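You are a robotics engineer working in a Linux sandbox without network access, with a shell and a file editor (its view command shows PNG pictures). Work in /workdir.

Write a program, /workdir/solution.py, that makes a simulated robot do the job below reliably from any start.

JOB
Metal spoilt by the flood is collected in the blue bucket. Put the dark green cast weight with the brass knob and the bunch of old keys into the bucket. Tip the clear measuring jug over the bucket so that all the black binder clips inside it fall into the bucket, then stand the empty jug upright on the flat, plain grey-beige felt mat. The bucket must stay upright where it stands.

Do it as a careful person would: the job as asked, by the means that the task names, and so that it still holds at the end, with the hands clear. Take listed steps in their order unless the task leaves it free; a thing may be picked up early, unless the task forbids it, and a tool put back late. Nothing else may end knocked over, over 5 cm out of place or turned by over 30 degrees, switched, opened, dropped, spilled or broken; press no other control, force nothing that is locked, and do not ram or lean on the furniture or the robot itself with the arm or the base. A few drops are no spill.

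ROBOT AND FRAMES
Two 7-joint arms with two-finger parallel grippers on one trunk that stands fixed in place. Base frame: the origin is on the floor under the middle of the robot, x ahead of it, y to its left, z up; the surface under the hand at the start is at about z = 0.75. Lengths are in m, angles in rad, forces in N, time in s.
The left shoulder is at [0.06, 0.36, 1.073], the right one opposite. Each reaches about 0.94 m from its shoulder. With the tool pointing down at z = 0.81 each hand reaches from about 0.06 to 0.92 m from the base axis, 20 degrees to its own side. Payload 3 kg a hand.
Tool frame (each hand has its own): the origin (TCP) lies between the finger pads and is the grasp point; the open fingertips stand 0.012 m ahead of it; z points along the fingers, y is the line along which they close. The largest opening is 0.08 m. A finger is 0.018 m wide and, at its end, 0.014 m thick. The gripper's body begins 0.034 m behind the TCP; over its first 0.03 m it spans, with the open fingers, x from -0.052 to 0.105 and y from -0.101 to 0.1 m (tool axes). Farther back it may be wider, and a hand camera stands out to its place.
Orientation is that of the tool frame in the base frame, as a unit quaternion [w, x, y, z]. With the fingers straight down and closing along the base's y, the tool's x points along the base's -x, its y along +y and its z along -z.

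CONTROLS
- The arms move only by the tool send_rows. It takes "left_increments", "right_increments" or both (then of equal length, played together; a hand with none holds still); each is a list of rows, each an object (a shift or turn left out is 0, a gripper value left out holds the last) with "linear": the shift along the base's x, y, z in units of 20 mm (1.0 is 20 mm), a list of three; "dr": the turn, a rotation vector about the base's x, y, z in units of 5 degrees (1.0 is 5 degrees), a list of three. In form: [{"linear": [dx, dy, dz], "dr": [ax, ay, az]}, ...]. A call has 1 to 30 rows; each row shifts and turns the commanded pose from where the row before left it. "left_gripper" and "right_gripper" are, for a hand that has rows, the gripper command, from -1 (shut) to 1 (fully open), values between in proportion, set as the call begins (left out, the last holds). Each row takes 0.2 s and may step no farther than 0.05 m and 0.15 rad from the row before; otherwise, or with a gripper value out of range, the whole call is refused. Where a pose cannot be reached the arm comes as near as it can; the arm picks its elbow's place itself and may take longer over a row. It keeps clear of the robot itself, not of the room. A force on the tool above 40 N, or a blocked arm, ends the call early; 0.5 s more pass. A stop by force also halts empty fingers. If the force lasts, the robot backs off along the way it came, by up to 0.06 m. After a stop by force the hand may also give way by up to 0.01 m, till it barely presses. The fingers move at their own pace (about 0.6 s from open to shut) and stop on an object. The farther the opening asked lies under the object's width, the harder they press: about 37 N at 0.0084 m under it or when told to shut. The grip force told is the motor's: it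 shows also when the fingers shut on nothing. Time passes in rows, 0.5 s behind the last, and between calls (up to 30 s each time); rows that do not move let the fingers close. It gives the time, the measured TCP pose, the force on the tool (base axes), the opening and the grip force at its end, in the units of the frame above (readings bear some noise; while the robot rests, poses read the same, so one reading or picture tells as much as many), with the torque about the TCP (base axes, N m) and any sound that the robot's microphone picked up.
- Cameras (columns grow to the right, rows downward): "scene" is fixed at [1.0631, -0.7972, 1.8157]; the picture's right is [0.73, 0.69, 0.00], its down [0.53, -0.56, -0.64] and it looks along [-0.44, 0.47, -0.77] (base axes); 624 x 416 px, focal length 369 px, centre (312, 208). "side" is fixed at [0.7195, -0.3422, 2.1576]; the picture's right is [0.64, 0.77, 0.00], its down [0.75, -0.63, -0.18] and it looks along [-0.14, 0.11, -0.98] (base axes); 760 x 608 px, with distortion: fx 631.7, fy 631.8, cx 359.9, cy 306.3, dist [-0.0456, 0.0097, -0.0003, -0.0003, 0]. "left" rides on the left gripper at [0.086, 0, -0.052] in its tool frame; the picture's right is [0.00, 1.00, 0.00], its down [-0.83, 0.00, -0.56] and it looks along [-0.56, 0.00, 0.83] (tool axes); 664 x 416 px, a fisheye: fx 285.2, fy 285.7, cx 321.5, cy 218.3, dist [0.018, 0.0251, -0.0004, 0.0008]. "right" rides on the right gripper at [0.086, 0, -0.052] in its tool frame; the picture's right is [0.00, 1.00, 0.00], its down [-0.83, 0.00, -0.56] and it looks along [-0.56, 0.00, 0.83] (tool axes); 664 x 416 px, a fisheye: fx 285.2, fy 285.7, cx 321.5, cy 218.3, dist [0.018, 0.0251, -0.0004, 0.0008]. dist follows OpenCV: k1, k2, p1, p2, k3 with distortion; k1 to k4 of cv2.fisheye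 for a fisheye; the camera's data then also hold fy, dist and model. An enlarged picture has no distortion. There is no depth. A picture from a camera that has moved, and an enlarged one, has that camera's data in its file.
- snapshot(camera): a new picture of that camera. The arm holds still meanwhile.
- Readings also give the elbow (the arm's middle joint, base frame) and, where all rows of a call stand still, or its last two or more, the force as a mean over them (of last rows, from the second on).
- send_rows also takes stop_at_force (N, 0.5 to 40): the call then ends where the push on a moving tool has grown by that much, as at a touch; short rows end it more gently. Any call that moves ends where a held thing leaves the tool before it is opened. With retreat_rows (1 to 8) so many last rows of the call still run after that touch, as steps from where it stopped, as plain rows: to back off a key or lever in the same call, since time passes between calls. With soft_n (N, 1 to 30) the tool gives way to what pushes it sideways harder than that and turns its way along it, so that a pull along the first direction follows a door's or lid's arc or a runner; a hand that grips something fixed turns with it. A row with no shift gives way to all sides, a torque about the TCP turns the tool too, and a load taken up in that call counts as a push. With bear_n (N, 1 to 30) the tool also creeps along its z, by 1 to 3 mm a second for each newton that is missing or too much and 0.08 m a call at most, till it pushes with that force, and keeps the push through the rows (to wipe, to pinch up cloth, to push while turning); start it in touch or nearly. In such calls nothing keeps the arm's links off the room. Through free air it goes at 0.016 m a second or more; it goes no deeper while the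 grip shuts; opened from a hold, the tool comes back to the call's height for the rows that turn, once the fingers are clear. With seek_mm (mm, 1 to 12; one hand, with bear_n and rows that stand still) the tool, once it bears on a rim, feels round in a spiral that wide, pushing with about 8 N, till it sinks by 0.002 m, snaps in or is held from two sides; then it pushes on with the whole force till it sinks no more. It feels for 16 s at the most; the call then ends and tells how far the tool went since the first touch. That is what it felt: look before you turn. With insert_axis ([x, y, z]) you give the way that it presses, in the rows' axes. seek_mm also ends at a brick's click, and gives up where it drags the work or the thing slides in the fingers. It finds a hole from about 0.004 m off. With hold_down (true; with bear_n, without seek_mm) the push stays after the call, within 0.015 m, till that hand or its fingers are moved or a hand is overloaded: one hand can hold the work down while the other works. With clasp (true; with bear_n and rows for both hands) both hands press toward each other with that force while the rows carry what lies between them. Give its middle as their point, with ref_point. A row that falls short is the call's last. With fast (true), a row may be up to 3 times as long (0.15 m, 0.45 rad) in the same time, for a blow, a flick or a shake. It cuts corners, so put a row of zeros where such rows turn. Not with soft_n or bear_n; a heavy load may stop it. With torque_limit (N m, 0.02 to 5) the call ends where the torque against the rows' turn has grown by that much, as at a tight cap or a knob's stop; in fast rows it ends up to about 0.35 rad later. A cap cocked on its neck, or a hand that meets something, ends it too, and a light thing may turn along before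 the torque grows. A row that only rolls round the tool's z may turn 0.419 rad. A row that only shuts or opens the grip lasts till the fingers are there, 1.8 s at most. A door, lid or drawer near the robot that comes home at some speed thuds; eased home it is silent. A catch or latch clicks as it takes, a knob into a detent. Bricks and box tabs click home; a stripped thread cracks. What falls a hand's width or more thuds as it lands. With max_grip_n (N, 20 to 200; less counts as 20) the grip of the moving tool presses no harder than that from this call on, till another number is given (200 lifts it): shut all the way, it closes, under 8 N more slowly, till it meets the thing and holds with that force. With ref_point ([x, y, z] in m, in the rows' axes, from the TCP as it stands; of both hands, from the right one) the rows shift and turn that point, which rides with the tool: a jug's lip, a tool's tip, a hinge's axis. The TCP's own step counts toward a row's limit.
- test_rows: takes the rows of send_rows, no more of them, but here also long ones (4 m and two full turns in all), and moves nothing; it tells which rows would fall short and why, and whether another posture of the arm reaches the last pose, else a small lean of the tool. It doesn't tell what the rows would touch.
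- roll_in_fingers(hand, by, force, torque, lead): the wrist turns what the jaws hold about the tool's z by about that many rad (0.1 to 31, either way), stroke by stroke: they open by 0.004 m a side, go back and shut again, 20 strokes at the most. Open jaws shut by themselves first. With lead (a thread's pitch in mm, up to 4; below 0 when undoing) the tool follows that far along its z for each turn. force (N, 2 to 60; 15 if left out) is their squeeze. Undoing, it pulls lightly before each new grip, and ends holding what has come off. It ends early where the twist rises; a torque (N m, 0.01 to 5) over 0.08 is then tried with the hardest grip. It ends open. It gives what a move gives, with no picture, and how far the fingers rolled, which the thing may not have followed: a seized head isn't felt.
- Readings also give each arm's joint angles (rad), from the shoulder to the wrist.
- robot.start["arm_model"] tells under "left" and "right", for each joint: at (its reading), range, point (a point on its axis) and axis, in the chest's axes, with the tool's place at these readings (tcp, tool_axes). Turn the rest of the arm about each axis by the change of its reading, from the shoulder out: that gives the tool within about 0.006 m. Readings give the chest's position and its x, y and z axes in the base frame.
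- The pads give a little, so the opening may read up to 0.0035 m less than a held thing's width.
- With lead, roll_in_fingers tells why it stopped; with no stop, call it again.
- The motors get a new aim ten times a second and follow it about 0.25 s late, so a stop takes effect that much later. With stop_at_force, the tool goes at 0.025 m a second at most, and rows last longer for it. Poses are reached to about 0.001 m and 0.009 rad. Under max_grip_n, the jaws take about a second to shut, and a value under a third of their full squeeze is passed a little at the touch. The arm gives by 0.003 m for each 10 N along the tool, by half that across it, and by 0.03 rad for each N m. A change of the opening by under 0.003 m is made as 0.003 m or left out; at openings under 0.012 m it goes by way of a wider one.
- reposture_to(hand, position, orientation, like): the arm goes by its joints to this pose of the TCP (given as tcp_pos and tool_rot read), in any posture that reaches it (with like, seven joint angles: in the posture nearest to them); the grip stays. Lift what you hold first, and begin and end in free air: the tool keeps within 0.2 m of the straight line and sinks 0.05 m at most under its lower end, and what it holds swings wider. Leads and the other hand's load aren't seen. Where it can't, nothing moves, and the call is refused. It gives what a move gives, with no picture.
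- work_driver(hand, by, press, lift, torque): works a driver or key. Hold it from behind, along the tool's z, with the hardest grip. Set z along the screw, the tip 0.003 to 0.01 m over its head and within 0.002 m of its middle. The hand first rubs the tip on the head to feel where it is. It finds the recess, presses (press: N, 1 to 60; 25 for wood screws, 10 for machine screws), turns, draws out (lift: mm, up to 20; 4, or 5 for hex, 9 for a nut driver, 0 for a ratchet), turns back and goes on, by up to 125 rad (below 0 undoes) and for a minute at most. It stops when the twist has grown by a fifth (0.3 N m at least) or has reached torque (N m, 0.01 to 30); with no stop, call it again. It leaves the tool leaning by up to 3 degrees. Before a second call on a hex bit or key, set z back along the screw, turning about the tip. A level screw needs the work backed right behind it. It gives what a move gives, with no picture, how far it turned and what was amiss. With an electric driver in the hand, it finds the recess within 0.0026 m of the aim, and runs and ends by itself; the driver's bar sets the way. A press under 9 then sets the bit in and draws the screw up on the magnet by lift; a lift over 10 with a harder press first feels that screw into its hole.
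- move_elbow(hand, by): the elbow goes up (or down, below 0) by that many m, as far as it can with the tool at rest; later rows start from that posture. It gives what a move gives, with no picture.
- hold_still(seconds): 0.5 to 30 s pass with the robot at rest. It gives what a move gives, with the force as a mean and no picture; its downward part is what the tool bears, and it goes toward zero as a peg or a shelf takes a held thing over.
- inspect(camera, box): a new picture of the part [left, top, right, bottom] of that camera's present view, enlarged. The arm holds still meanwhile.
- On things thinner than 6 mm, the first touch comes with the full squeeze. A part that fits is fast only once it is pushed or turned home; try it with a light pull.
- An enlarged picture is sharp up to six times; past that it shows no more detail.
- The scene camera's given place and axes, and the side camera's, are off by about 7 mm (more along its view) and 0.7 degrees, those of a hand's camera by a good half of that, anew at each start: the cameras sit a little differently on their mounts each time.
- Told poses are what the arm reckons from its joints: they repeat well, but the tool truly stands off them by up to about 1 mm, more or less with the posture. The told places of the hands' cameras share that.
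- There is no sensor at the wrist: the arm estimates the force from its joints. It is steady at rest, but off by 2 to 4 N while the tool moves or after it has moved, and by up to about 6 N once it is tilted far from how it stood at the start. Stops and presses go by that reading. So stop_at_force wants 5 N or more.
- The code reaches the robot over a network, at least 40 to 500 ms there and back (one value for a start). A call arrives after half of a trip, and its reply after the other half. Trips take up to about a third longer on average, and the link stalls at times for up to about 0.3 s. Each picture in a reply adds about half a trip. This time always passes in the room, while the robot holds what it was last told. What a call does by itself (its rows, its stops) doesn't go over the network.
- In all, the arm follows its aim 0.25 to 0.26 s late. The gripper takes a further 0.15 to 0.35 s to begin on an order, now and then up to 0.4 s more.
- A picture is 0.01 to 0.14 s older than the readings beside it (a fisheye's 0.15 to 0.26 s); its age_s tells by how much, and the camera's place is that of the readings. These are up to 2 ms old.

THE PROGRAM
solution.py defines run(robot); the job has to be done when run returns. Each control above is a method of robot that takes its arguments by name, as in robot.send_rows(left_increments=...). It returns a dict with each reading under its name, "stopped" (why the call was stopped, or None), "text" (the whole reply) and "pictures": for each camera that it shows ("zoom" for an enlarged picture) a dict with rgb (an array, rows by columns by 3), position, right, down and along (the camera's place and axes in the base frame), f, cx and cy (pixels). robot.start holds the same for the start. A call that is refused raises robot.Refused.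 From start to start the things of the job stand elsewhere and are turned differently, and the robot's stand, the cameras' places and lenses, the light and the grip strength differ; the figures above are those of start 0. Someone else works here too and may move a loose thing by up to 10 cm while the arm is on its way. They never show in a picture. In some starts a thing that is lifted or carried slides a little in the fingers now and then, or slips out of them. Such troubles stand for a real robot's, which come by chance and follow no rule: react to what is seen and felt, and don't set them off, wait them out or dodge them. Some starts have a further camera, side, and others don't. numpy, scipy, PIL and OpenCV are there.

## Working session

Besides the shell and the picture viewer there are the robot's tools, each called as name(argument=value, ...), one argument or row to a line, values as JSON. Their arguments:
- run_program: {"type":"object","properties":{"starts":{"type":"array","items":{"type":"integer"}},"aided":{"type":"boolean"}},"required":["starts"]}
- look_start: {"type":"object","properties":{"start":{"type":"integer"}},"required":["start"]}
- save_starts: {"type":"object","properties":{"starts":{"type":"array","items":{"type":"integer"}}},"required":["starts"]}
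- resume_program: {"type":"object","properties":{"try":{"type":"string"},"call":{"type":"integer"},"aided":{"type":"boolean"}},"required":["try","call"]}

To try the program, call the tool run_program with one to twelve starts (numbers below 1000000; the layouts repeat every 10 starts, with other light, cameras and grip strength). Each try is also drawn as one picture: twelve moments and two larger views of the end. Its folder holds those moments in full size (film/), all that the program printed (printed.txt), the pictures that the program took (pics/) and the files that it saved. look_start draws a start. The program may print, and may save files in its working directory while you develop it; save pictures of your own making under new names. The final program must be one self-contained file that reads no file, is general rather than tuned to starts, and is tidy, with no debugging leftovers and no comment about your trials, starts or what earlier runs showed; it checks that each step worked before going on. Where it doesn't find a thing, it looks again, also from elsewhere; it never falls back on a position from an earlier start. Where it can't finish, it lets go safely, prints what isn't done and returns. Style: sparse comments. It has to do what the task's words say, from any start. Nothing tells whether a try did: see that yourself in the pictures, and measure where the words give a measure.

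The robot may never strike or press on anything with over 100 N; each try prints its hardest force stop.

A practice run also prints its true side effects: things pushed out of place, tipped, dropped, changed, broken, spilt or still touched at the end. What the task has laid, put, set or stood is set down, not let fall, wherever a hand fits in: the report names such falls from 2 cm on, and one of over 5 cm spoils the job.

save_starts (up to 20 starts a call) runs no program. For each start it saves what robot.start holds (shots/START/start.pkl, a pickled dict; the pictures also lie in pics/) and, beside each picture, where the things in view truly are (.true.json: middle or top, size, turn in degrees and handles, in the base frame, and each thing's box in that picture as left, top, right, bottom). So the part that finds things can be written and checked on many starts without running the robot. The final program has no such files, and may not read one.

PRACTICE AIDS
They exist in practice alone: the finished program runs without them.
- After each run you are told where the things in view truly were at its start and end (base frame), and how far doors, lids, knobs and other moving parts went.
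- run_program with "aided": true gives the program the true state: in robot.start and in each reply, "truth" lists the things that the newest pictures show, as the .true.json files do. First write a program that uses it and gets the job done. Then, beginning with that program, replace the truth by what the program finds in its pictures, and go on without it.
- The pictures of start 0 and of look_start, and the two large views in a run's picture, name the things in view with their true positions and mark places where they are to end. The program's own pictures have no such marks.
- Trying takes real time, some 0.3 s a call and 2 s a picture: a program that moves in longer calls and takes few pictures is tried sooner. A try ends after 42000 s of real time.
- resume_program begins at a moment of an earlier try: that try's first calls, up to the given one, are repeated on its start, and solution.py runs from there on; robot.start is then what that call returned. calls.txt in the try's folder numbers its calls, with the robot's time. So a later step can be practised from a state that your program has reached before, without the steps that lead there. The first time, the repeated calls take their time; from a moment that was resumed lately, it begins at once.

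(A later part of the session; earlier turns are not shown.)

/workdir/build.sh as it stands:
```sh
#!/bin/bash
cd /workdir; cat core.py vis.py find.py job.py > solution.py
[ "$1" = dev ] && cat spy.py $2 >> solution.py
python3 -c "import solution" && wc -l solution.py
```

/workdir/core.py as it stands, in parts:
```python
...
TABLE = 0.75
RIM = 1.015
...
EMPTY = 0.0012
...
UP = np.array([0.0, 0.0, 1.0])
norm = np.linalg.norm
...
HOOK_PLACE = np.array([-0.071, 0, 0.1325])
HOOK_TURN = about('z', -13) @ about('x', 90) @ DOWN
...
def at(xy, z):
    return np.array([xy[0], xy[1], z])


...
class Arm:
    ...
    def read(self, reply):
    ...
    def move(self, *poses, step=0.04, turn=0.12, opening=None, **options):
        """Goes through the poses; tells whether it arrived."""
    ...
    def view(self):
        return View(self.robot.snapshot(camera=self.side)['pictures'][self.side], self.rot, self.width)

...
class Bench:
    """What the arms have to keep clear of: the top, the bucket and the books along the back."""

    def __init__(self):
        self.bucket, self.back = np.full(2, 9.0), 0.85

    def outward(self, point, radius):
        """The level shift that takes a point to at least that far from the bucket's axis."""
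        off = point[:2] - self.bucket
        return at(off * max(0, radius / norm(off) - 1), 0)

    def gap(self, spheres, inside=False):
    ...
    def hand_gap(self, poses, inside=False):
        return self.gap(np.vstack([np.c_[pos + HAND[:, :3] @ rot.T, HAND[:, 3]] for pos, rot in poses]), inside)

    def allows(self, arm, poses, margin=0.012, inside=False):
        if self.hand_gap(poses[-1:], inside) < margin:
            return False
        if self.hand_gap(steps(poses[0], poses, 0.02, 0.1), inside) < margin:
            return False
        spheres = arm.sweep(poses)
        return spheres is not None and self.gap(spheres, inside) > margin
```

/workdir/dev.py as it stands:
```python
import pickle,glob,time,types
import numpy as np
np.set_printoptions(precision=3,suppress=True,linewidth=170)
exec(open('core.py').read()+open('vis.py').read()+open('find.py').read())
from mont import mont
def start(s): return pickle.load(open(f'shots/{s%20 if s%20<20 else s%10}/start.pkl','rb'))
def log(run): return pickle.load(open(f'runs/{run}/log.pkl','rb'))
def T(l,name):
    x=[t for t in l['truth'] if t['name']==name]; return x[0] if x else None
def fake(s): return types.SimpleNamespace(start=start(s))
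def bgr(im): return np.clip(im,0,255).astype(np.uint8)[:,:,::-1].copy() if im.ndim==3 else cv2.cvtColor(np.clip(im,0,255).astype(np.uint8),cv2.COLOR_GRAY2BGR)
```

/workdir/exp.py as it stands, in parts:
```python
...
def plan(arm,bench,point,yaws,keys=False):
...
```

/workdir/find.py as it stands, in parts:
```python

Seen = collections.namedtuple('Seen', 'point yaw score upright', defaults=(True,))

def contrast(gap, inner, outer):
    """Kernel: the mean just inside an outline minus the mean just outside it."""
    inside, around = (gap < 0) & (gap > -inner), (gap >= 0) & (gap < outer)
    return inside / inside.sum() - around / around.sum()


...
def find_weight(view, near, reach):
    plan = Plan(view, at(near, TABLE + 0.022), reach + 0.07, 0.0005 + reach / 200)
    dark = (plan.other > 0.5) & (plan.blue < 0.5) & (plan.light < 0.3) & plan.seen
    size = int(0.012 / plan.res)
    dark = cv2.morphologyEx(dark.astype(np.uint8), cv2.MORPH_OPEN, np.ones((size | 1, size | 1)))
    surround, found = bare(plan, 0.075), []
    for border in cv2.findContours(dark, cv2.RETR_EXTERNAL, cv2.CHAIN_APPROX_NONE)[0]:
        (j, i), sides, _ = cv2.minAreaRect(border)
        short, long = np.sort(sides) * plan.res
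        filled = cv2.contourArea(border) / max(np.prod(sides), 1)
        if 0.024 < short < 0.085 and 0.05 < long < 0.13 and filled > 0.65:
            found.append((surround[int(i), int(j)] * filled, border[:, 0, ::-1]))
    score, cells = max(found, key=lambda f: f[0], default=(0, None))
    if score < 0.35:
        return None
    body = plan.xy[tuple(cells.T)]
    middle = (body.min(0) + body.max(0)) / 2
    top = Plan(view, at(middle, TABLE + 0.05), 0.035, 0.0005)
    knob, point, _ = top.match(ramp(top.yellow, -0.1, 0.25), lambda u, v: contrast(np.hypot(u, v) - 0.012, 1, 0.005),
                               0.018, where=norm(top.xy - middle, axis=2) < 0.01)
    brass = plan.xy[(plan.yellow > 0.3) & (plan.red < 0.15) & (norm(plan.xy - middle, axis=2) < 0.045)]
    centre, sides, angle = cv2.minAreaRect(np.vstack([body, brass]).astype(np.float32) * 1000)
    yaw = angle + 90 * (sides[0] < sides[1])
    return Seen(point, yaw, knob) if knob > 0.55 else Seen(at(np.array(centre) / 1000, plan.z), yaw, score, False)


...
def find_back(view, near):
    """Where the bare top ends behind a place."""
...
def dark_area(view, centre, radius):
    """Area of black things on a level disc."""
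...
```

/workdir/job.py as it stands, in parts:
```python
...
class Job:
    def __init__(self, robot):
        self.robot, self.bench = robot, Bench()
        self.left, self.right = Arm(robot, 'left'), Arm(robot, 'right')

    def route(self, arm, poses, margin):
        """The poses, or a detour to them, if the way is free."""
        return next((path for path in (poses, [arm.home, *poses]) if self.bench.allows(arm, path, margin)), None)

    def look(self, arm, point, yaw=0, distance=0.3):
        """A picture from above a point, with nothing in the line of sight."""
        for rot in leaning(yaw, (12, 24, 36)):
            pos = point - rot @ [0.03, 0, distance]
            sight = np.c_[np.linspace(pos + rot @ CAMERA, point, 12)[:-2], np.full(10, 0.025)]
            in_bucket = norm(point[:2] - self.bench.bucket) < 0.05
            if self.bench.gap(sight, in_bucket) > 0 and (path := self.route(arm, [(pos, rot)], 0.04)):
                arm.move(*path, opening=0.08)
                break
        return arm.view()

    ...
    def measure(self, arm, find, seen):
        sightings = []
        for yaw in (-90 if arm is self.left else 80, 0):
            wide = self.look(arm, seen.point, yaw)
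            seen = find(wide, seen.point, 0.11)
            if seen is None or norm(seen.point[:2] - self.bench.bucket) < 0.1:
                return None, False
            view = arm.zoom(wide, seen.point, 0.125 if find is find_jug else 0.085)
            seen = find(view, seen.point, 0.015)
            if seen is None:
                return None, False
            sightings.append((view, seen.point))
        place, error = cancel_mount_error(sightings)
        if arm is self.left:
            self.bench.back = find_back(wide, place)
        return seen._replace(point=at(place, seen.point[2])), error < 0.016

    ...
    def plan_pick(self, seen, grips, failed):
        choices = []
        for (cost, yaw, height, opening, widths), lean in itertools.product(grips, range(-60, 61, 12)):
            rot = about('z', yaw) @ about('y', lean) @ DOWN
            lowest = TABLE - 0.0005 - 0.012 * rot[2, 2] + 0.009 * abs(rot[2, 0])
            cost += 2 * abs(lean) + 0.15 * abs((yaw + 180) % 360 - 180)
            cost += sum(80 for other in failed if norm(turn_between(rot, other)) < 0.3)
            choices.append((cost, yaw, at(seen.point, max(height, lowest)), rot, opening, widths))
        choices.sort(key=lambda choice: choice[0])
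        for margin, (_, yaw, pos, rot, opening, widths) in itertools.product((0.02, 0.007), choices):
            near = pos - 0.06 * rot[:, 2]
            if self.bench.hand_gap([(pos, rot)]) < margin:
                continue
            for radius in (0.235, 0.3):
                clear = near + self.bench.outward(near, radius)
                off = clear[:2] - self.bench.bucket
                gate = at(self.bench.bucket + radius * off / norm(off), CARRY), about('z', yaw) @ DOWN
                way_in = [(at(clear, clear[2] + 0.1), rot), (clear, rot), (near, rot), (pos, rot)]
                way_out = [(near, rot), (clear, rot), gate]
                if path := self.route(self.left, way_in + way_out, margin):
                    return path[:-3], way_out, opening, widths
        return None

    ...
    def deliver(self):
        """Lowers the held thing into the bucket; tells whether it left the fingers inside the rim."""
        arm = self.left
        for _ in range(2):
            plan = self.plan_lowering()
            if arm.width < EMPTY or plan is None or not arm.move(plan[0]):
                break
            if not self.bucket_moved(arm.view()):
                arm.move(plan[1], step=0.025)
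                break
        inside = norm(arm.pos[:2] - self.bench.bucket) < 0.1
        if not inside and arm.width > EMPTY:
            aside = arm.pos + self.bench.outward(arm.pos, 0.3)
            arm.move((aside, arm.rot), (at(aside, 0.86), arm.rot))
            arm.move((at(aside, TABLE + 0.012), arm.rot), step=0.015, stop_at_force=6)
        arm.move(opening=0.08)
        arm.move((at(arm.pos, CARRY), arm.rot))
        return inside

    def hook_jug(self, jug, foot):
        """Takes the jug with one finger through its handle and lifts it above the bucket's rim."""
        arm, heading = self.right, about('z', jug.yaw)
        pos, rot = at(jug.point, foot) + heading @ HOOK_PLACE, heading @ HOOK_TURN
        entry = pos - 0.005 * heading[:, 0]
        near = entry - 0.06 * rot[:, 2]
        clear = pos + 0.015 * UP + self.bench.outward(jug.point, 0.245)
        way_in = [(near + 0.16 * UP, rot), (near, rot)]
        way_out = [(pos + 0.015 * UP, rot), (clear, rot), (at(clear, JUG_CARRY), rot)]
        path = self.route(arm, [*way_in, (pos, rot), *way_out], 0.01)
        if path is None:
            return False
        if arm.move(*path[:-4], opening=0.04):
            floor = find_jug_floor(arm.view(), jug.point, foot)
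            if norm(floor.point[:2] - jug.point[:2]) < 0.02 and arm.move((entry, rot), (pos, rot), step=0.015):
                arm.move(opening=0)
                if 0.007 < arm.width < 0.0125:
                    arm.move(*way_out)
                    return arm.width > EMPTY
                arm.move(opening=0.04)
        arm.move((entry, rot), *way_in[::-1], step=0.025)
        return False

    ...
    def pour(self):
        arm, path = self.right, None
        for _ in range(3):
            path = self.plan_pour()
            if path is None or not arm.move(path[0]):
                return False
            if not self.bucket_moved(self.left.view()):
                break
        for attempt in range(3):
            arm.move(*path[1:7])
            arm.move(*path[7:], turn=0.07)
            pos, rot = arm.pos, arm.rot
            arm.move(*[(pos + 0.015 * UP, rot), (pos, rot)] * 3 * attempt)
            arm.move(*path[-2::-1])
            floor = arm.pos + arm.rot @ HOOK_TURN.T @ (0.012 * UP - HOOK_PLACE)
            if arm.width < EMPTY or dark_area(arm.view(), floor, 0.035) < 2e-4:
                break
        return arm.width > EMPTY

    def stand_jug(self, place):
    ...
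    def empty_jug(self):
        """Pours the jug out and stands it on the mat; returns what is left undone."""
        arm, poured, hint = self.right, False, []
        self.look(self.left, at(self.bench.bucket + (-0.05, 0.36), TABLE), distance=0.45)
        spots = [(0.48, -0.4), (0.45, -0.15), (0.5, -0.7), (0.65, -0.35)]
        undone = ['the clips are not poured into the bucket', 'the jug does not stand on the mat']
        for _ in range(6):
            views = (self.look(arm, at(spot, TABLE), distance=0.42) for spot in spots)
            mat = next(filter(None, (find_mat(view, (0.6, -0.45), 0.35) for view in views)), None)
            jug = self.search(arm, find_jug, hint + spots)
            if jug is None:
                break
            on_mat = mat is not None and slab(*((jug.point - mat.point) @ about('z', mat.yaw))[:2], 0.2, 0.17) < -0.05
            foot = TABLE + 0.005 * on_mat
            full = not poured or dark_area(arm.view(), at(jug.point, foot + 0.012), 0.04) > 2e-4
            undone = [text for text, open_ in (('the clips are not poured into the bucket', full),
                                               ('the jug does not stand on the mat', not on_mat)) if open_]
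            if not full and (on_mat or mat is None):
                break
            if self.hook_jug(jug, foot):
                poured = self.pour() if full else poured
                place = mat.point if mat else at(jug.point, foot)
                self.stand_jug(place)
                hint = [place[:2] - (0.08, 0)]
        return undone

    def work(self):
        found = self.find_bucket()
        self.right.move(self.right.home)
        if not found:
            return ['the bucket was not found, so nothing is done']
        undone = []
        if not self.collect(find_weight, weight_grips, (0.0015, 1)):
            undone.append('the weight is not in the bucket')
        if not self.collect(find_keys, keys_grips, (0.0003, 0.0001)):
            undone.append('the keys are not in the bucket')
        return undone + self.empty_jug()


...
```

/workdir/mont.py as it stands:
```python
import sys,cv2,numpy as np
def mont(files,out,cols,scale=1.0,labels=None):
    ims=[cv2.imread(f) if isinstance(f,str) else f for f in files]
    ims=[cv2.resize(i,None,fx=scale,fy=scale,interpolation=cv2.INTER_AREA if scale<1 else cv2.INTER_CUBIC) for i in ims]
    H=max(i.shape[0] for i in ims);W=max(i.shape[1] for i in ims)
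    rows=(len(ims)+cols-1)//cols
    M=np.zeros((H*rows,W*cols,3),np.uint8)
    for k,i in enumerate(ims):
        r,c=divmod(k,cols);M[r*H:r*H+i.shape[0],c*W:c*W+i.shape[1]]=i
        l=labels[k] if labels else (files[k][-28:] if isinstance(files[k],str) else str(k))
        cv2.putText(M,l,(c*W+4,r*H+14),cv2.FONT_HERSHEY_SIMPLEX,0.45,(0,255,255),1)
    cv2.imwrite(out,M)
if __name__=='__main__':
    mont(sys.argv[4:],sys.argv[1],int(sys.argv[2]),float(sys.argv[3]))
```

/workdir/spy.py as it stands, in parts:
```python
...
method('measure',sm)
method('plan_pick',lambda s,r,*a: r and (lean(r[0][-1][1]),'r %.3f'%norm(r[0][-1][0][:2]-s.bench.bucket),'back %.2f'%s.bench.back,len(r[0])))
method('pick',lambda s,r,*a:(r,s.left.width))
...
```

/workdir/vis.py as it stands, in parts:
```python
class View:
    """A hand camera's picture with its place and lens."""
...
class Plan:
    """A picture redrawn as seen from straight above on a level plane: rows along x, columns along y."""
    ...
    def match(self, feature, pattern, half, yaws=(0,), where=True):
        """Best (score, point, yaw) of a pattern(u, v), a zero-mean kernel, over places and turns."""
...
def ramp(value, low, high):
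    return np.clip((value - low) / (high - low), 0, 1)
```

View /workdir/v/a.png

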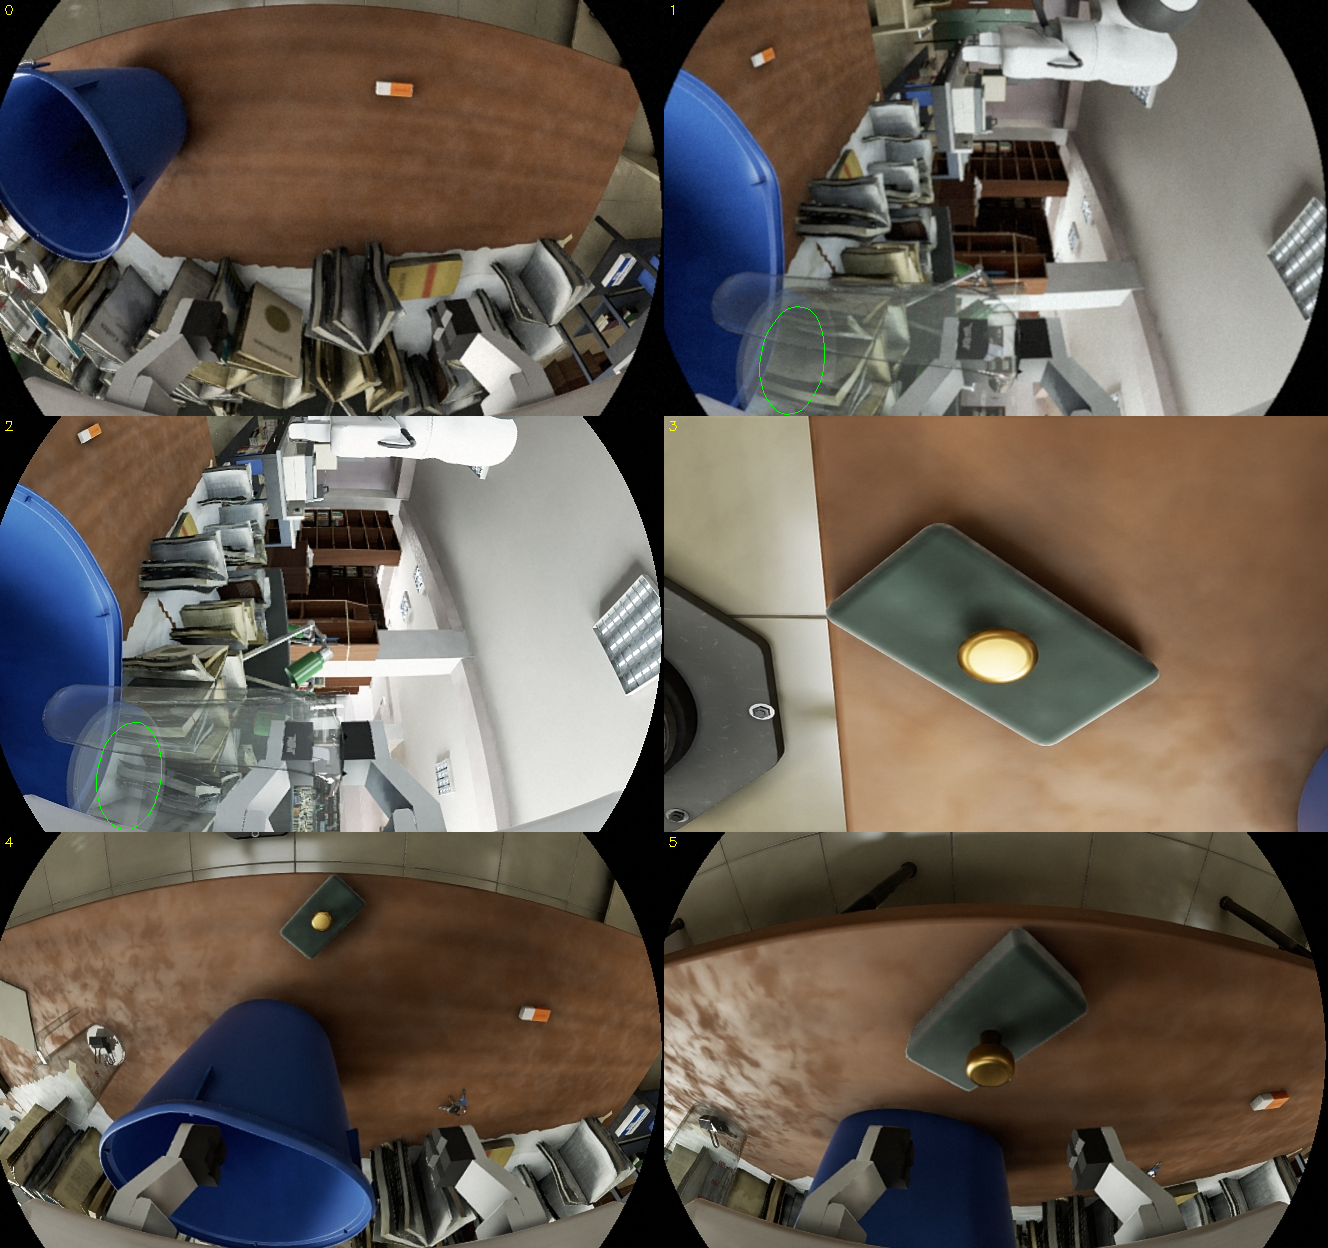

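```bash
cd /workdir && python3 - <<'E'
def sub(f,*pairs):
    s=open(f).read()
    for a,b in pairs:
        assert s.count(a)==1,(f,a,s.count(a))
        s=s.replace(a,b)
    open(f,'w').write(s)
open('ed.py','w').write('''def sub(f,*pairs):
    s=open(f).read()
    for a,b in pairs:
        assert s.count(a)==1,(f,a,s.count(a))
        s=s.replace(a,b)
    open(f,'w').write(s)
''')
sub('core.py',
("""    def __init__(self):
        self.bucket, self.back = np.full(2, 9.0), 0.85
""","""    def __init__(self, bucket=(9.0, 9.0), back=0.85):
        self.bucket, self.back = np.array(bucket), back
"""),
("""        return spheres is not None and self.gap(spheres, inside) > margin
""","""        return spheres is not None and self.gap(spheres, inside) > margin

    def route(self, arm, poses, margin):
        \"\"\"The poses, or a detour to them, if the way is free.\"\"\"
        return next((path for path in (poses, [arm.home, *poses]) if self.allows(arm, path, margin)), None)
"""))
sub('find.py',
("""    knob, point, _ = top.match(ramp(top.yellow, -0.1, 0.25), lambda u, v: contrast(np.hypot(u, v) - 0.012, 1, 0.005),
                               0.018, where=norm(top.xy - middle, axis=2) < 0.01)
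""","""    gleam = top.other * ramp(top.log[..., 0] - np.median(top.log[..., 0][top.other > 0.5]), 0.5, 0.9)
    knob, point, _ = top.match(np.maximum(ramp(top.yellow, -0.1, 0.25), gleam),
                               lambda u, v: contrast(np.hypot(u, v) - 0.012, 1, 0.005),
                               0.018, where=norm(top.xy - middle, axis=2) < 0.01)
"""))
sub('job.py',
("""    def route(self, arm, poses, margin):
        \"\"\"The poses, or a detour to them, if the way is free.\"\"\"
        return next((path for path in (poses, [arm.home, *poses]) if self.bench.allows(arm, path, margin)), None)

""",""),
("""            if self.bench.gap(sight, in_bucket) > 0 and (path := self.route(arm, [(pos, rot)], 0.04)):""",
 """            if Bench(self.bench.bucket, 9).gap(sight, in_bucket) > 0 and (path := self.bench.route(arm, [(pos, rot)], 0.04)):"""),
("""        if arm is self.left:
            self.bench.back = find_back(wide, place)
        return seen._replace(point=at(place, seen.point[2])), error < 0.016""",
"""        return seen._replace(point=at(place, seen.point[2]), back=find_back(wide, place)), error < 0.016"""),
("""        choices = []
        for (cost""","""        bench, choices = Bench(self.bench.bucket, seen.back), []
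        for (cost"""),
("""            if self.bench.hand_gap([(pos, rot)]) < margin:""","""            if bench.hand_gap([(pos, rot)]) < margin:"""),
("""                clear = near + self.bench.outward(near, radius)
                off = clear[:2] - self.bench.bucket
                gate = at(self.bench.bucket + radius""","""                clear = near + bench.outward(near, radius)
                off = clear[:2] - bench.bucket
                gate = at(bench.bucket + radius"""),
("self.route(self.left, way_in + way_out, margin)","bench.route(self.left, way_in + way_out, margin)"),
("path = self.route(arm, [*way_in","path = self.bench.route(arm, [*way_in"),
("arm.move(plan[1], step=0.025)","arm.move(plan[1], stop_at_force=10)"),
("""        for attempt in range(3):
            arm.move(*path[1:7])
            arm.move(*path[7:], turn=0.07)
            pos, rot = arm.pos, arm.rot
            arm.move(*[(pos + 0.015 * UP, rot), (pos, rot)] * 3 * attempt)
            arm.move(*path[-2::-1])
            floor = arm.pos + arm.rot @ HOOK_TURN.T @ (0.012 * UP - HOOK_PLACE)
            if arm.width < EMPTY or dark_area(arm.view(), floor, 0.035) < 2e-4:
                break
        return arm.width > EMPTY
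""","""        arm.move(*path[1:7])
        arm.move(*path[7:], turn=0.07)
        pos, rot = path[-1]
        tipped = arm.move(*[(pos + 0.012 * UP, rot), (pos, rot)] * 3)
        arm.move(*path[-2::-1])
        return tipped and arm.width > EMPTY
"""),
("at(self.bench.bucket + (-0.05, 0.36), TABLE), distance=0.45)","at(self.bench.bucket + (-0.06, 0.35), RIM), distance=0.33)"),
("full = not poured or dark_area(arm.view(), at(jug.point, foot + 0.012), 0.04) > 2e-4","full = dark_area(arm.view(), at(jug.point, foot + 0.012), 0.04) > 2e-4 or not poured"),
("(0.0003, 0.0001)","(0.0008, 0.0002)"))
sub('find.py',("'point yaw score upright', defaults=(True,))","'point yaw score upright back', defaults=(True, None))"))
sub('spy.py',("'back %.2f'%s.bench.back","'back %.2f'%a[0].back"))
E
./build.sh dev
cat > t.py <<'E'
from dev import *
import os
for run in sorted(glob.glob('runs/015_*')):
    L=log(run[5:])
    out=[]
    for n,l in enumerate(L):
        for name,a in l['calls']:
            if name=='find_weight':
                v=View(l['pic'],l['rot'],l['width']); r=find_weight(v,*a); out.append('%d:%s'%(n,r and '%.2f%s'%(r.score,'' if r.upright else 'L')))
    print(run,*out)
E
python3 t.py
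```

```text
783 solution.py
runs/015_start0 4:0.64 5:0.70 6:0.80 7:0.78 8:0.92 9:0.77 12:0.68 13:0.70 14:0.80 15:0.79 16:0.91 17:0.76
runs/015_start4 4:0.58 5:0.71 6:0.77 7:0.83 8:0.90 9:0.50L
runs/015_start5 4:0.58 5:0.70 6:0.85 7:0.79 8:0.95 9:0.55
```

run_program(
  starts=[1,2,3,6,7,8,9],
  aided=true,
)

```text
start 1: the program ran to its end; ended at 232 s after 130 calls; force stops 0; side effects: none; picture: runs/016_start1/film.png
truly, at the start (base frame, m): bench weight middle [0.569, 0.41, 0.777], turned -114.0 degrees; bucket middle [0.694, 0.121, 0.882], turned 52.0 degrees; bunch of keys middle [0.787, 0.582, 0.753], turned -97.0 degrees; measuring jug middle [0.685, -0.168, 0.822], turned 180.0 degrees; binder clip middle [0.717, -0.168, 0.762], turned -90.0 degrees; binder clip middle [0.694, -0.168, 0.778], turned -90.0 degrees; pressing felt middle [0.685, -0.462, 0.752], turned 92.0 degrees
truly, at the end (base frame, m): bench weight middle [0.698, 0.117, 0.781], turned -113.0 degrees; bucket middle [0.693, 0.121, 0.882], turned 52.0 degrees; bunch of keys middle [0.654, 0.166, 0.766], turned -85.0 degrees; measuring jug middle [0.673, -0.46, 0.827], turned 160.0 degrees; binder clip middle [0.623, 0.158, 0.777], turned -137.0 degrees; binder clip middle [0.697, 0.184, 0.779], turned 167.0 degrees; pressing felt middle [0.685, -0.462, 0.752], turned 92.0 degrees
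truly, parts that move: bucket handle turns from 93 (shut) to -93 (open) degrees: 93 at the start, 93 to 93 on the way, 93 at the end
Not done: the keys are not in the bucket.

start 2: the program ran to its end; ended at 181 s after 95 calls; force stops 0; side effects: none; picture: runs/016_start2/film.png
truly, at the start (base frame, m): bench weight middle [0.399, 0.395, 0.777], turned -66.0 degrees; bucket middle [0.537, 0.092, 0.882], turned -69.0 degrees; bunch of keys middle [0.732, 0.559, 0.753], turned 32.0 degrees; measuring jug middle [0.535, -0.192, 0.822], turned -180.0 degrees; binder clip middle [0.567, -0.192, 0.762], turned -90.0 degrees; binder clip middle [0.544, -0.192, 0.778], turned -90.0 degrees; pressing felt middle [0.494, -0.581, 0.752], turned -139.0 degrees; bucket handle middle [0.413, 0.045, 0.988], turned to 93.0 degrees (shut 93.0, open -93.0)
truly, at the end (base frame, m): bench weight middle [0.538, 0.094, 0.781], turned -63.0 degrees; bucket middle [0.538, 0.09, 0.882], turned -69.0 degrees; bunch of keys middle [0.534, 0.099, 0.811], turned 14.0 degrees; measuring jug middle [0.482, -0.574, 0.827], turned 156.0 degrees; binder clip middle [0.572, 0.15, 0.762], turned -124.0 degrees; binder clip middle [0.613, 0.075, 0.756], turned 155.0 degrees; pressing felt middle [0.494, -0.581, 0.752], turned -139.0 degrees
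truly, parts that move: bucket handle turns from 93 (shut) to -93 (open) degrees: 93 at the start, 93 to 93 on the way, 93 at the end
Done.

start 3: the program ran to its end; ended at 191 s after 95 calls; force stops 0; side effects: none; picture: runs/016_start3/film.png
truly, at the start (base frame, m): bench weight middle [0.616, 0.447, 0.777], turned 99.0 degrees; bucket middle [0.714, 0.178, 0.882], turned 141.0 degrees; bunch of keys middle [0.792, 0.622, 0.753], turned 34.0 degrees; measuring jug middle [0.685, -0.116, 0.822], turned 180.0 degrees; binder clip middle [0.717, -0.116, 0.762], turned -90.0 degrees; binder clip middle [0.694, -0.116, 0.778], turned -90.0 degrees; pressing felt middle [0.706, -0.422, 0.752], turned -120.0 degrees
truly, at the end (base frame, m): bench weight middle [0.718, 0.176, 0.781], turned 94.0 degrees; bucket middle [0.715, 0.175, 0.882], turned 141.0 degrees; bunch of keys middle [0.665, 0.205, 0.757], turned 120.0 degrees; measuring jug middle [0.691, -0.419, 0.827], turned 159.0 degrees; binder clip middle [0.79, 0.194, 0.756], turned 159.0 degrees; binder clip middle [0.764, 0.223, 0.77], turned -172.0 degrees; pressing felt middle [0.706, -0.422, 0.752], turned -120.0 degrees
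truly, parts that move: bucket handle turns from 93 (shut) to -93 (open) degrees: 93 at the start, 93 to 93 on the way, 93 at the end; wet hardback cover turns from 0 (shut) to 178 (open) degrees: -0 at the start, -0 to -0 on the way, -0 at the end
Done.

start 6: the program ran to its end; ended at 171 s after 99 calls; force stops 0; side effects: none; picture: runs/016_start6/film.png
truly, at the start (base frame, m): bench weight middle [0.536, 0.248, 0.777], turned -132.0 degrees; bucket middle [0.599, -0.026, 0.882], turned 98.0 degrees; bunch of keys middle [0.695, 0.24, 0.753], turned -175.0 degrees; measuring jug middle [0.635, -0.417, 0.822], turned -180.0 degrees; binder clip middle [0.667, -0.417, 0.762], turned -90.0 degrees; binder clip middle [0.644, -0.417, 0.778], turned -90.0 degrees; pressing felt middle [0.498, -0.641, 0.752], turned -83.0 degrees; bucket handle middle [0.73, -0.007, 0.988], turned to 93.0 degrees (shut 93.0, open -93.0)
truly, at the end (base frame, m): bench weight middle [0.601, -0.024, 0.781], turned -131.0 degrees; bucket middle [0.598, -0.026, 0.882], turned 98.0 degrees; bunch of keys middle [0.563, 0.009, 0.757], turned -160.0 degrees; measuring jug middle [0.486, -0.638, 0.827], turned 160.0 degrees; binder clip middle [0.628, 0.051, 0.779], turned 147.0 degrees; binder clip middle [0.628, -0.087, 0.779], turned -17.0 degrees; pressing felt middle [0.498, -0.641, 0.752], turned -83.0 degrees
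truly, parts that move: bucket handle turns from 93 (shut) to -93 (open) degrees: 93 at the start, 93 to 93 on the way, 93 at the end
Done.

start 7: the program ran to its end; ended at 179 s after 95 calls; force stops 0; side effects: none; picture: runs/016_start7/film.png
truly, at the start (base frame, m): bench weight middle [0.582, 0.324, 0.777], turned 74.0 degrees; bucket middle [0.632, 0.029, 0.882], turned 1.0 degrees; bunch of keys middle [0.822, 0.45, 0.753], turned -137.0 degrees; measuring jug middle [0.645, -0.23, 0.822], turned -180.0 degrees; binder clip middle [0.677, -0.23, 0.762], turned -90.0 degrees; binder clip middle [0.654, -0.23, 0.778], turned -90.0 degrees; pressing felt middle [0.595, -0.629, 0.752], turned 106.0 degrees; bucket handle middle [0.635, -0.104, 0.988], turned to 93.0 degrees (shut 93.0, open -93.0)
truly, at the end (base frame, m): bench weight middle [0.618, 0.03, 0.781], turned 76.0 degrees; bucket middle [0.63, 0.028, 0.882], turned 1.0 degrees; bunch of keys middle [0.687, 0.032, 0.757], turned -43.0 degrees; measuring jug middle [0.583, -0.628, 0.827], turned 160.0 degrees; binder clip middle [0.668, -0.041, 0.762], turned -86.0 degrees; binder clip middle [0.67, -0.009, 0.762], turned -111.0 degrees; pressing felt middle [0.595, -0.629, 0.752], turned 106.0 degrees
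truly, parts that move: bucket handle turns from 93 (shut) to -93 (open) degrees: 93 at the start, 93 to 93 on the way, 93 at the end; wet hardback cover turns from 0 (shut) to 178 (open) degrees: -0 at the start, -0 to -0 on the way, -0 at the end
Done.

start 8: the program ran to its end; ended at 169 s after 95 calls; force stops 0; side effects: none; picture: runs/016_start8/film.png
truly, at the start (base frame, m): bench weight middle [0.648, 0.522, 0.777], turned -33.0 degrees; bucket middle [0.711, 0.157, 0.882], turned 159.0 degrees; bunch of keys middle [0.789, 0.537, 0.753], turned 85.0 degrees; measuring jug middle [0.685, -0.112, 0.822], turned 180.0 degrees; binder clip middle [0.717, -0.112, 0.762], turned -90.0 degrees; binder clip middle [0.694, -0.112, 0.778], turned -90.0 degrees; pressing felt middle [0.654, -0.498, 0.752], turned 82.0 degrees; bucket handle middle [0.759, 0.281, 0.988], turned to 93.0 degrees (shut 93.0, open -93.0)
truly, at the end (base frame, m): bench weight middle [0.713, 0.156, 0.781], turned -31.0 degrees; bucket middle [0.711, 0.157, 0.882], turned 159.0 degrees; bunch of keys middle [0.71, 0.157, 0.811], turned 85.0 degrees; measuring jug middle [0.638, -0.502, 0.827], turned 160.0 degrees; binder clip middle [0.661, 0.11, 0.762], turned -145.0 degrees; binder clip middle [0.743, 0.225, 0.779], turned -159.0 degrees; pressing felt middle [0.654, -0.498, 0.752], turned 82.0 degrees; bucket handle middle [0.759, 0.28, 0.988], turned to 93.0 degrees (shut 93.0, open -93.0)
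truly, parts that move: bucket handle turns from 93 (shut) to -93 (open) degrees: 93 at the start, 93 to 93 on the way, 93 at the end
Done.

start 9: the program ran to its end; ended at 299 s after 153 calls; force stops 0; side effects: none; picture: runs/016_start9/film.png
truly, at the start (base frame, m): bench weight middle [0.421, 0.438, 0.777], turned -10.0 degrees; bucket middle [0.606, 0.137, 0.882], turned -171.0 degrees; bunch of keys middle [0.698, 0.493, 0.753], turned 155.0 degrees; measuring jug middle [0.585, -0.144, 0.822], turned 180.0 degrees; binder clip middle [0.617, -0.144, 0.762], turned -90.0 degrees; binder clip middle [0.594, -0.144, 0.778], turned -90.0 degrees; pressing felt middle [0.503, -0.503, 0.752], turned 162.0 degrees; bucket handle middle [0.586, 0.268, 0.988], turned to 93.0 degrees (shut 93.0, open -93.0)
truly, at the end (base frame, m): bench weight middle [0.609, 0.137, 0.781], turned -9.0 degrees; bucket middle [0.606, 0.137, 0.882], turned -171.0 degrees; bunch of keys middle [0.665, 0.208, 0.776], turned 136.0 degrees; measuring jug middle [0.486, -0.499, 0.827], turned 157.0 degrees; binder clip middle [0.676, 0.132, 0.756], turned 174.0 degrees; binder clip middle [0.602, 0.214, 0.762], turned -68.0 degrees; pressing felt middle [0.503, -0.503, 0.752], turned 162.0 degrees; bucket handle middle [0.586, 0.268, 0.988], turned to 93.0 degrees (shut 93.0, open -93.0)
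truly, parts that move: bucket handle turns from 93 (shut) to -93 (open) degrees: 93 at the start, 93 to 93 on the way, 93 at the end
Not done: the keys are not in the bucket.
```

```bash
cd /workdir && cat > ev.sh <<'E'
#!/bin/bash
# compact view of events: ev.sh RUN [pattern]
for d in /workdir/runs/$1_start*; do echo == ${d##*/}; grep -E "${2:-moved|!|short|False|None|LYING}" $d/events.txt | grep -v "short right.*row's line" | grep -v "thud, thud" | grep -v "short left.*measured one" | sed 's/; the commanded pose is now the measured one//; s/ R \[0.44.*//; s/(cpu 0..)//; s/stopped in row//' | cut -c1-${3:-170}; done
E
chmod +x ev.sh; ./ev.sh 016 'moved|!|short|False|None|LYING|contents|dark_area'
cat > t.py <<'E'
from dev import *
ims=[]
for s in (1,9,3):
    L=log('016_start%d'%s)
    c=[l for l in L if any(n=='bucket_contents' for n,a in l['calls'])]
    ims+=[bgr(l['pic']['rgb']) for l in (c[0],c[2],c[3])]
mont(ims,'v/a.png',3,.6)
E
python3 t.py
```

```text
== 016_start1
   6    #3 bucket_contents  [0. 0.]
  47    #12 bucket_contents  [0.005575 0.000337]
  49    #14 bucket_contents  [0.005563 0.000341]
  93    #23 bucket_contents  [0.006161 0.000384]
 101    #26 find_keys (0.015,) None
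 101 measure (False, None) 
 110    #28 find_keys (0.11,) None
 110 measure (False, None) 
 118    #30 find_keys (0.11,) None
 118 measure (False, None) 
 126    #32 find_keys (0.11,) None
 126 measure (False, None) 
 134    #35 find_keys (0.015,) None
 134 measure (False, None) 
 138    #36 find_keys (0.33,) None
 143    #39 find_keys (0.015,) None
 143 measure (False, None) 
 150    #41 find_keys (0.11,) None
 150 measure (False, None) 
 154    #43 bucket_contents  [0.006219 0.000397]
 168    #51 dark_area  0.002633
 225    #60 dark_area  0.0
== 016_start2
   5    #3 bucket_contents  [0. 0.]
  35    #10 find_bucket (0.11,) None
  51    #12 bucket_contents  [0.005715 0.00036 ]
  53    #14 bucket_contents  [0.005714 0.00036 ]
  82    #21 find_bucket (0.11,) None
  97    #23 bucket_contents  [0.005949 0.001193]
 113    #31 dark_area  0.001954
 137   moved bunch of keys [0.541, 0.097] 24.0 -> [0.534, 0.099] 14.0 L [0.5085, 0.4442, 1.3445] R [0.5316, 0.0754, 1.1744]
 175    #40 dark_area  0.0
== 016_start3
   5    #3 bucket_contents  [0.001661 0.      ]
  34   moved bench weight [0.616, 0.447] 99.0 -> [0.61, 0.463] 98.0 L [0.6107, 0.4635, 0.8557]
  57    #12 bucket_contents  [0.007936 0.00036 ]
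  59    #14 bucket_contents  [0.007818 0.000355]
 104    #23 bucket_contents  [0.009113 0.001162]
 120    #31 dark_area  0.001526
 183    #40 dark_area  0.0
== 016_start6
   4    #3 bucket_contents  [0.008199 0.      ]
   7    #4 find_weight (0.33,) [0.907 0.309] y90 s0.59 LYING err [371.  61.]
  11    #5 find_weight (0.11,) None
  11 measure (False, None) 
  30   moved bench weight [0.536, 0.248] -132.0 -> [0.532, 0.267] -132.0 L [0.5333, 0.2672, 0.8568] R [0.45, -0.4997, 1.2]
  34    #12 find_bucket (0.11,) None
  48    #14 bucket_contents  [0.010644 0.00036 ]
  49    #16 bucket_contents  [0.010401 0.000364]
  73   moved bunch of keys [0.695, 0.24] -175.0 -> [0.694, 0.246] -173.0 L [0.6968, 0.2401, 0.7676]
  79    #23 find_bucket (0.11,) None
  98    #25 bucket_contents  [0.012299 0.001202]
 111    #33 dark_area  0.0011719999999999999
 166    #42 dark_area  0.0
== 016_start7
   4    #3 bucket_contents  [0. 0.]
  28   moved bench weight [0.584, 0.325] 74.0 -> [0.581, 0.331] 74.0 L [0.5808, 0.3313, 0.8561] R [0.4504, -0.4997, 1.1999]
  48    #12 bucket_contents  [0.005838 0.000378]
  50    #14 bucket_contents  [0.005838 0.000379]
  71   short left [0.8226 0.4514 0.7629] for [0.822 0.451 0.762] row's line, as far along as the tool got [ 0.117  1.187 -0.398  1.047  0.449  0.986  0.468]
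  95    #23 bucket_contents  [0.006918 0.001173]
 112    #31 dark_area  0.002505
 172    #40 dark_area  0.0
== 016_start8
   5    #3 bucket_contents  [0.001959 0.      ]
  45    #12 bucket_contents  [0.009966 0.000362]
  47    #14 bucket_contents  [0.009802 0.000364]
  91    #23 bucket_contents  [0.010511 0.001186]
 107    #31 dark_area  0.00218
 164    #40 dark_area  0.0
== 016_start9
   5    #3 bucket_contents  [0. 0.]
  21    #9 find_weight (0.04,) None
  36    #10 find_bucket (0.11,) None
  52    #12 bucket_contents  [0.005727 0.000353]
  54    #14 bucket_contents  [0.005725 0.000357]
  82   !  8 (left hand): the held thing left the tool ['heard: thud'] L [0.6661, 0.3629, 1.0916] R [0.45, -0.4999, 1.1997]
  86 deliver False 
  89    #22 bucket_contents  [0.005719 0.000353]
 123    #29 find_bucket (0.11,) None
 139    #31 bucket_contents  [0.005923 0.000371]
 147    #33 find_keys (0.11,) None
 147 measure (False, None) 
 156    #35 find_keys (0.11,) None
 156 measure (False, None) 
 164    #37 find_keys (0.11,) None
 164 measure (False, None) 
 174    #40 find_keys (0.015,) None
 174 measure (False, None) 
 179 measure (False, None) 
 188    #45 find_keys (0.015,) None
 188 measure (False, None) 
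 199    #48 find_keys (0.015,) None
 199 measure (False, None) 
 205    #51 find_keys (0.015,) None
 205 measure (False, None) 
 210    #53 bucket_contents  [0.005928 0.00037 ]
 228    #61 dark_area  0.001486
 292    #70 dark_area  0.0
```

View /workdir/v/a.png

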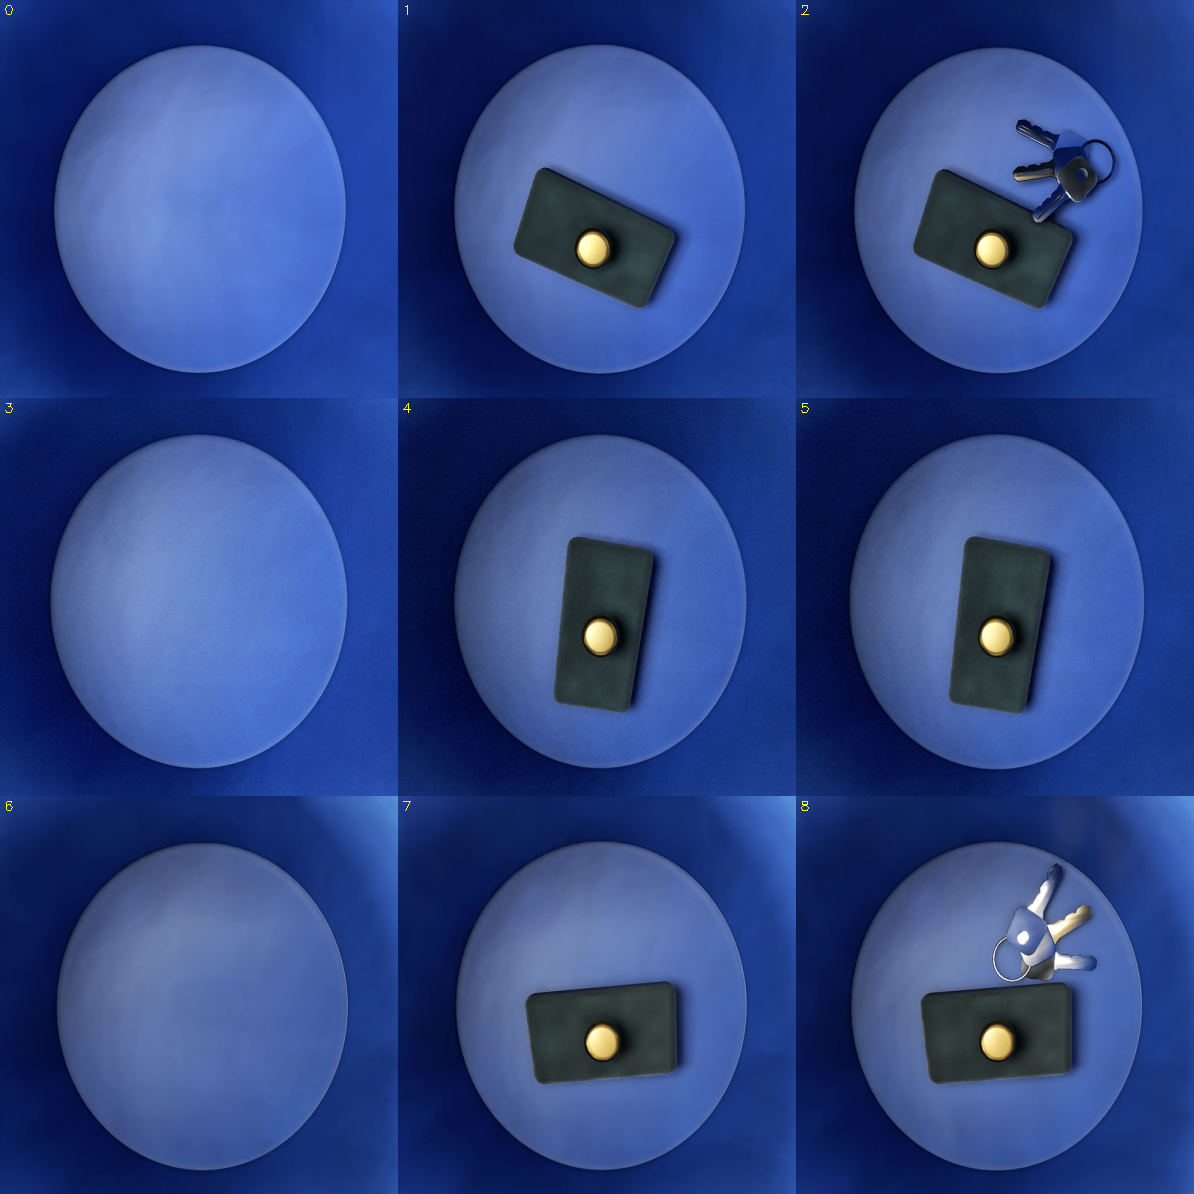

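```bash
cd /workdir && cat > t.py <<'E'
from dev import *
def edges(view,bucket,th):
    plan = Plan(view, at(bucket, TABLE + 0.015), 0.115, 0.001)
    slope = norm(np.gradient(plan.log[...,[0,2]], axis=(0, 1)), axis=0).max(axis=2)
    return (slope > th) & (norm(plan.xy - bucket, axis=2) < 0.115)
ims=[]
for run in sorted(glob.glob('runs/01[56]_*')):
    L=log(run[5:]); prev=None; out=[]
    for n,l in enumerate(L):
        for name,a in l['calls']:
            if name=='bucket_contents':
                v=View(l['pic'],l['rot'],l['width']); e=edges(v,a[0],.15)
                if prev is not None:
                    new=e&~(cv2.dilate(prev.astype(np.uint8),np.ones((7,7)))>0)
                    out.append('%d/%d'%(int(e.sum())-int(prev.sum()),new.sum()))
                prev=e
    ims+=[cv2.resize(bgr(v.rgb),(231,231)),bgr(e*255.)]
    print(run,*out)
mont(ims,'v/a.png',6,.9)
E
python3 t.py
```

```text
runs/015_start0 -137/7 1666/1666 58/45 1144/1240
runs/015_start4 1685/1684 -3/1 1310/1262
runs/015_start5 1986/2018 -57/17 1118/852
runs/016_start1 1629/1634 7/0 1562/1441 -48/0
runs/016_start2 1533/1510 -7/0 838/726
runs/016_start3 1553/1546 -32/0 1120/1039
runs/016_start6 1629/1602 53/18 1047/1057
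runs/016_start7 1519/1501 -61/20 1270/1273
runs/016_start8 1672/1727 -9/1 907/675
runs/016_start9 2193/1983 -48/14 -72/22 1372/928 41/32
```

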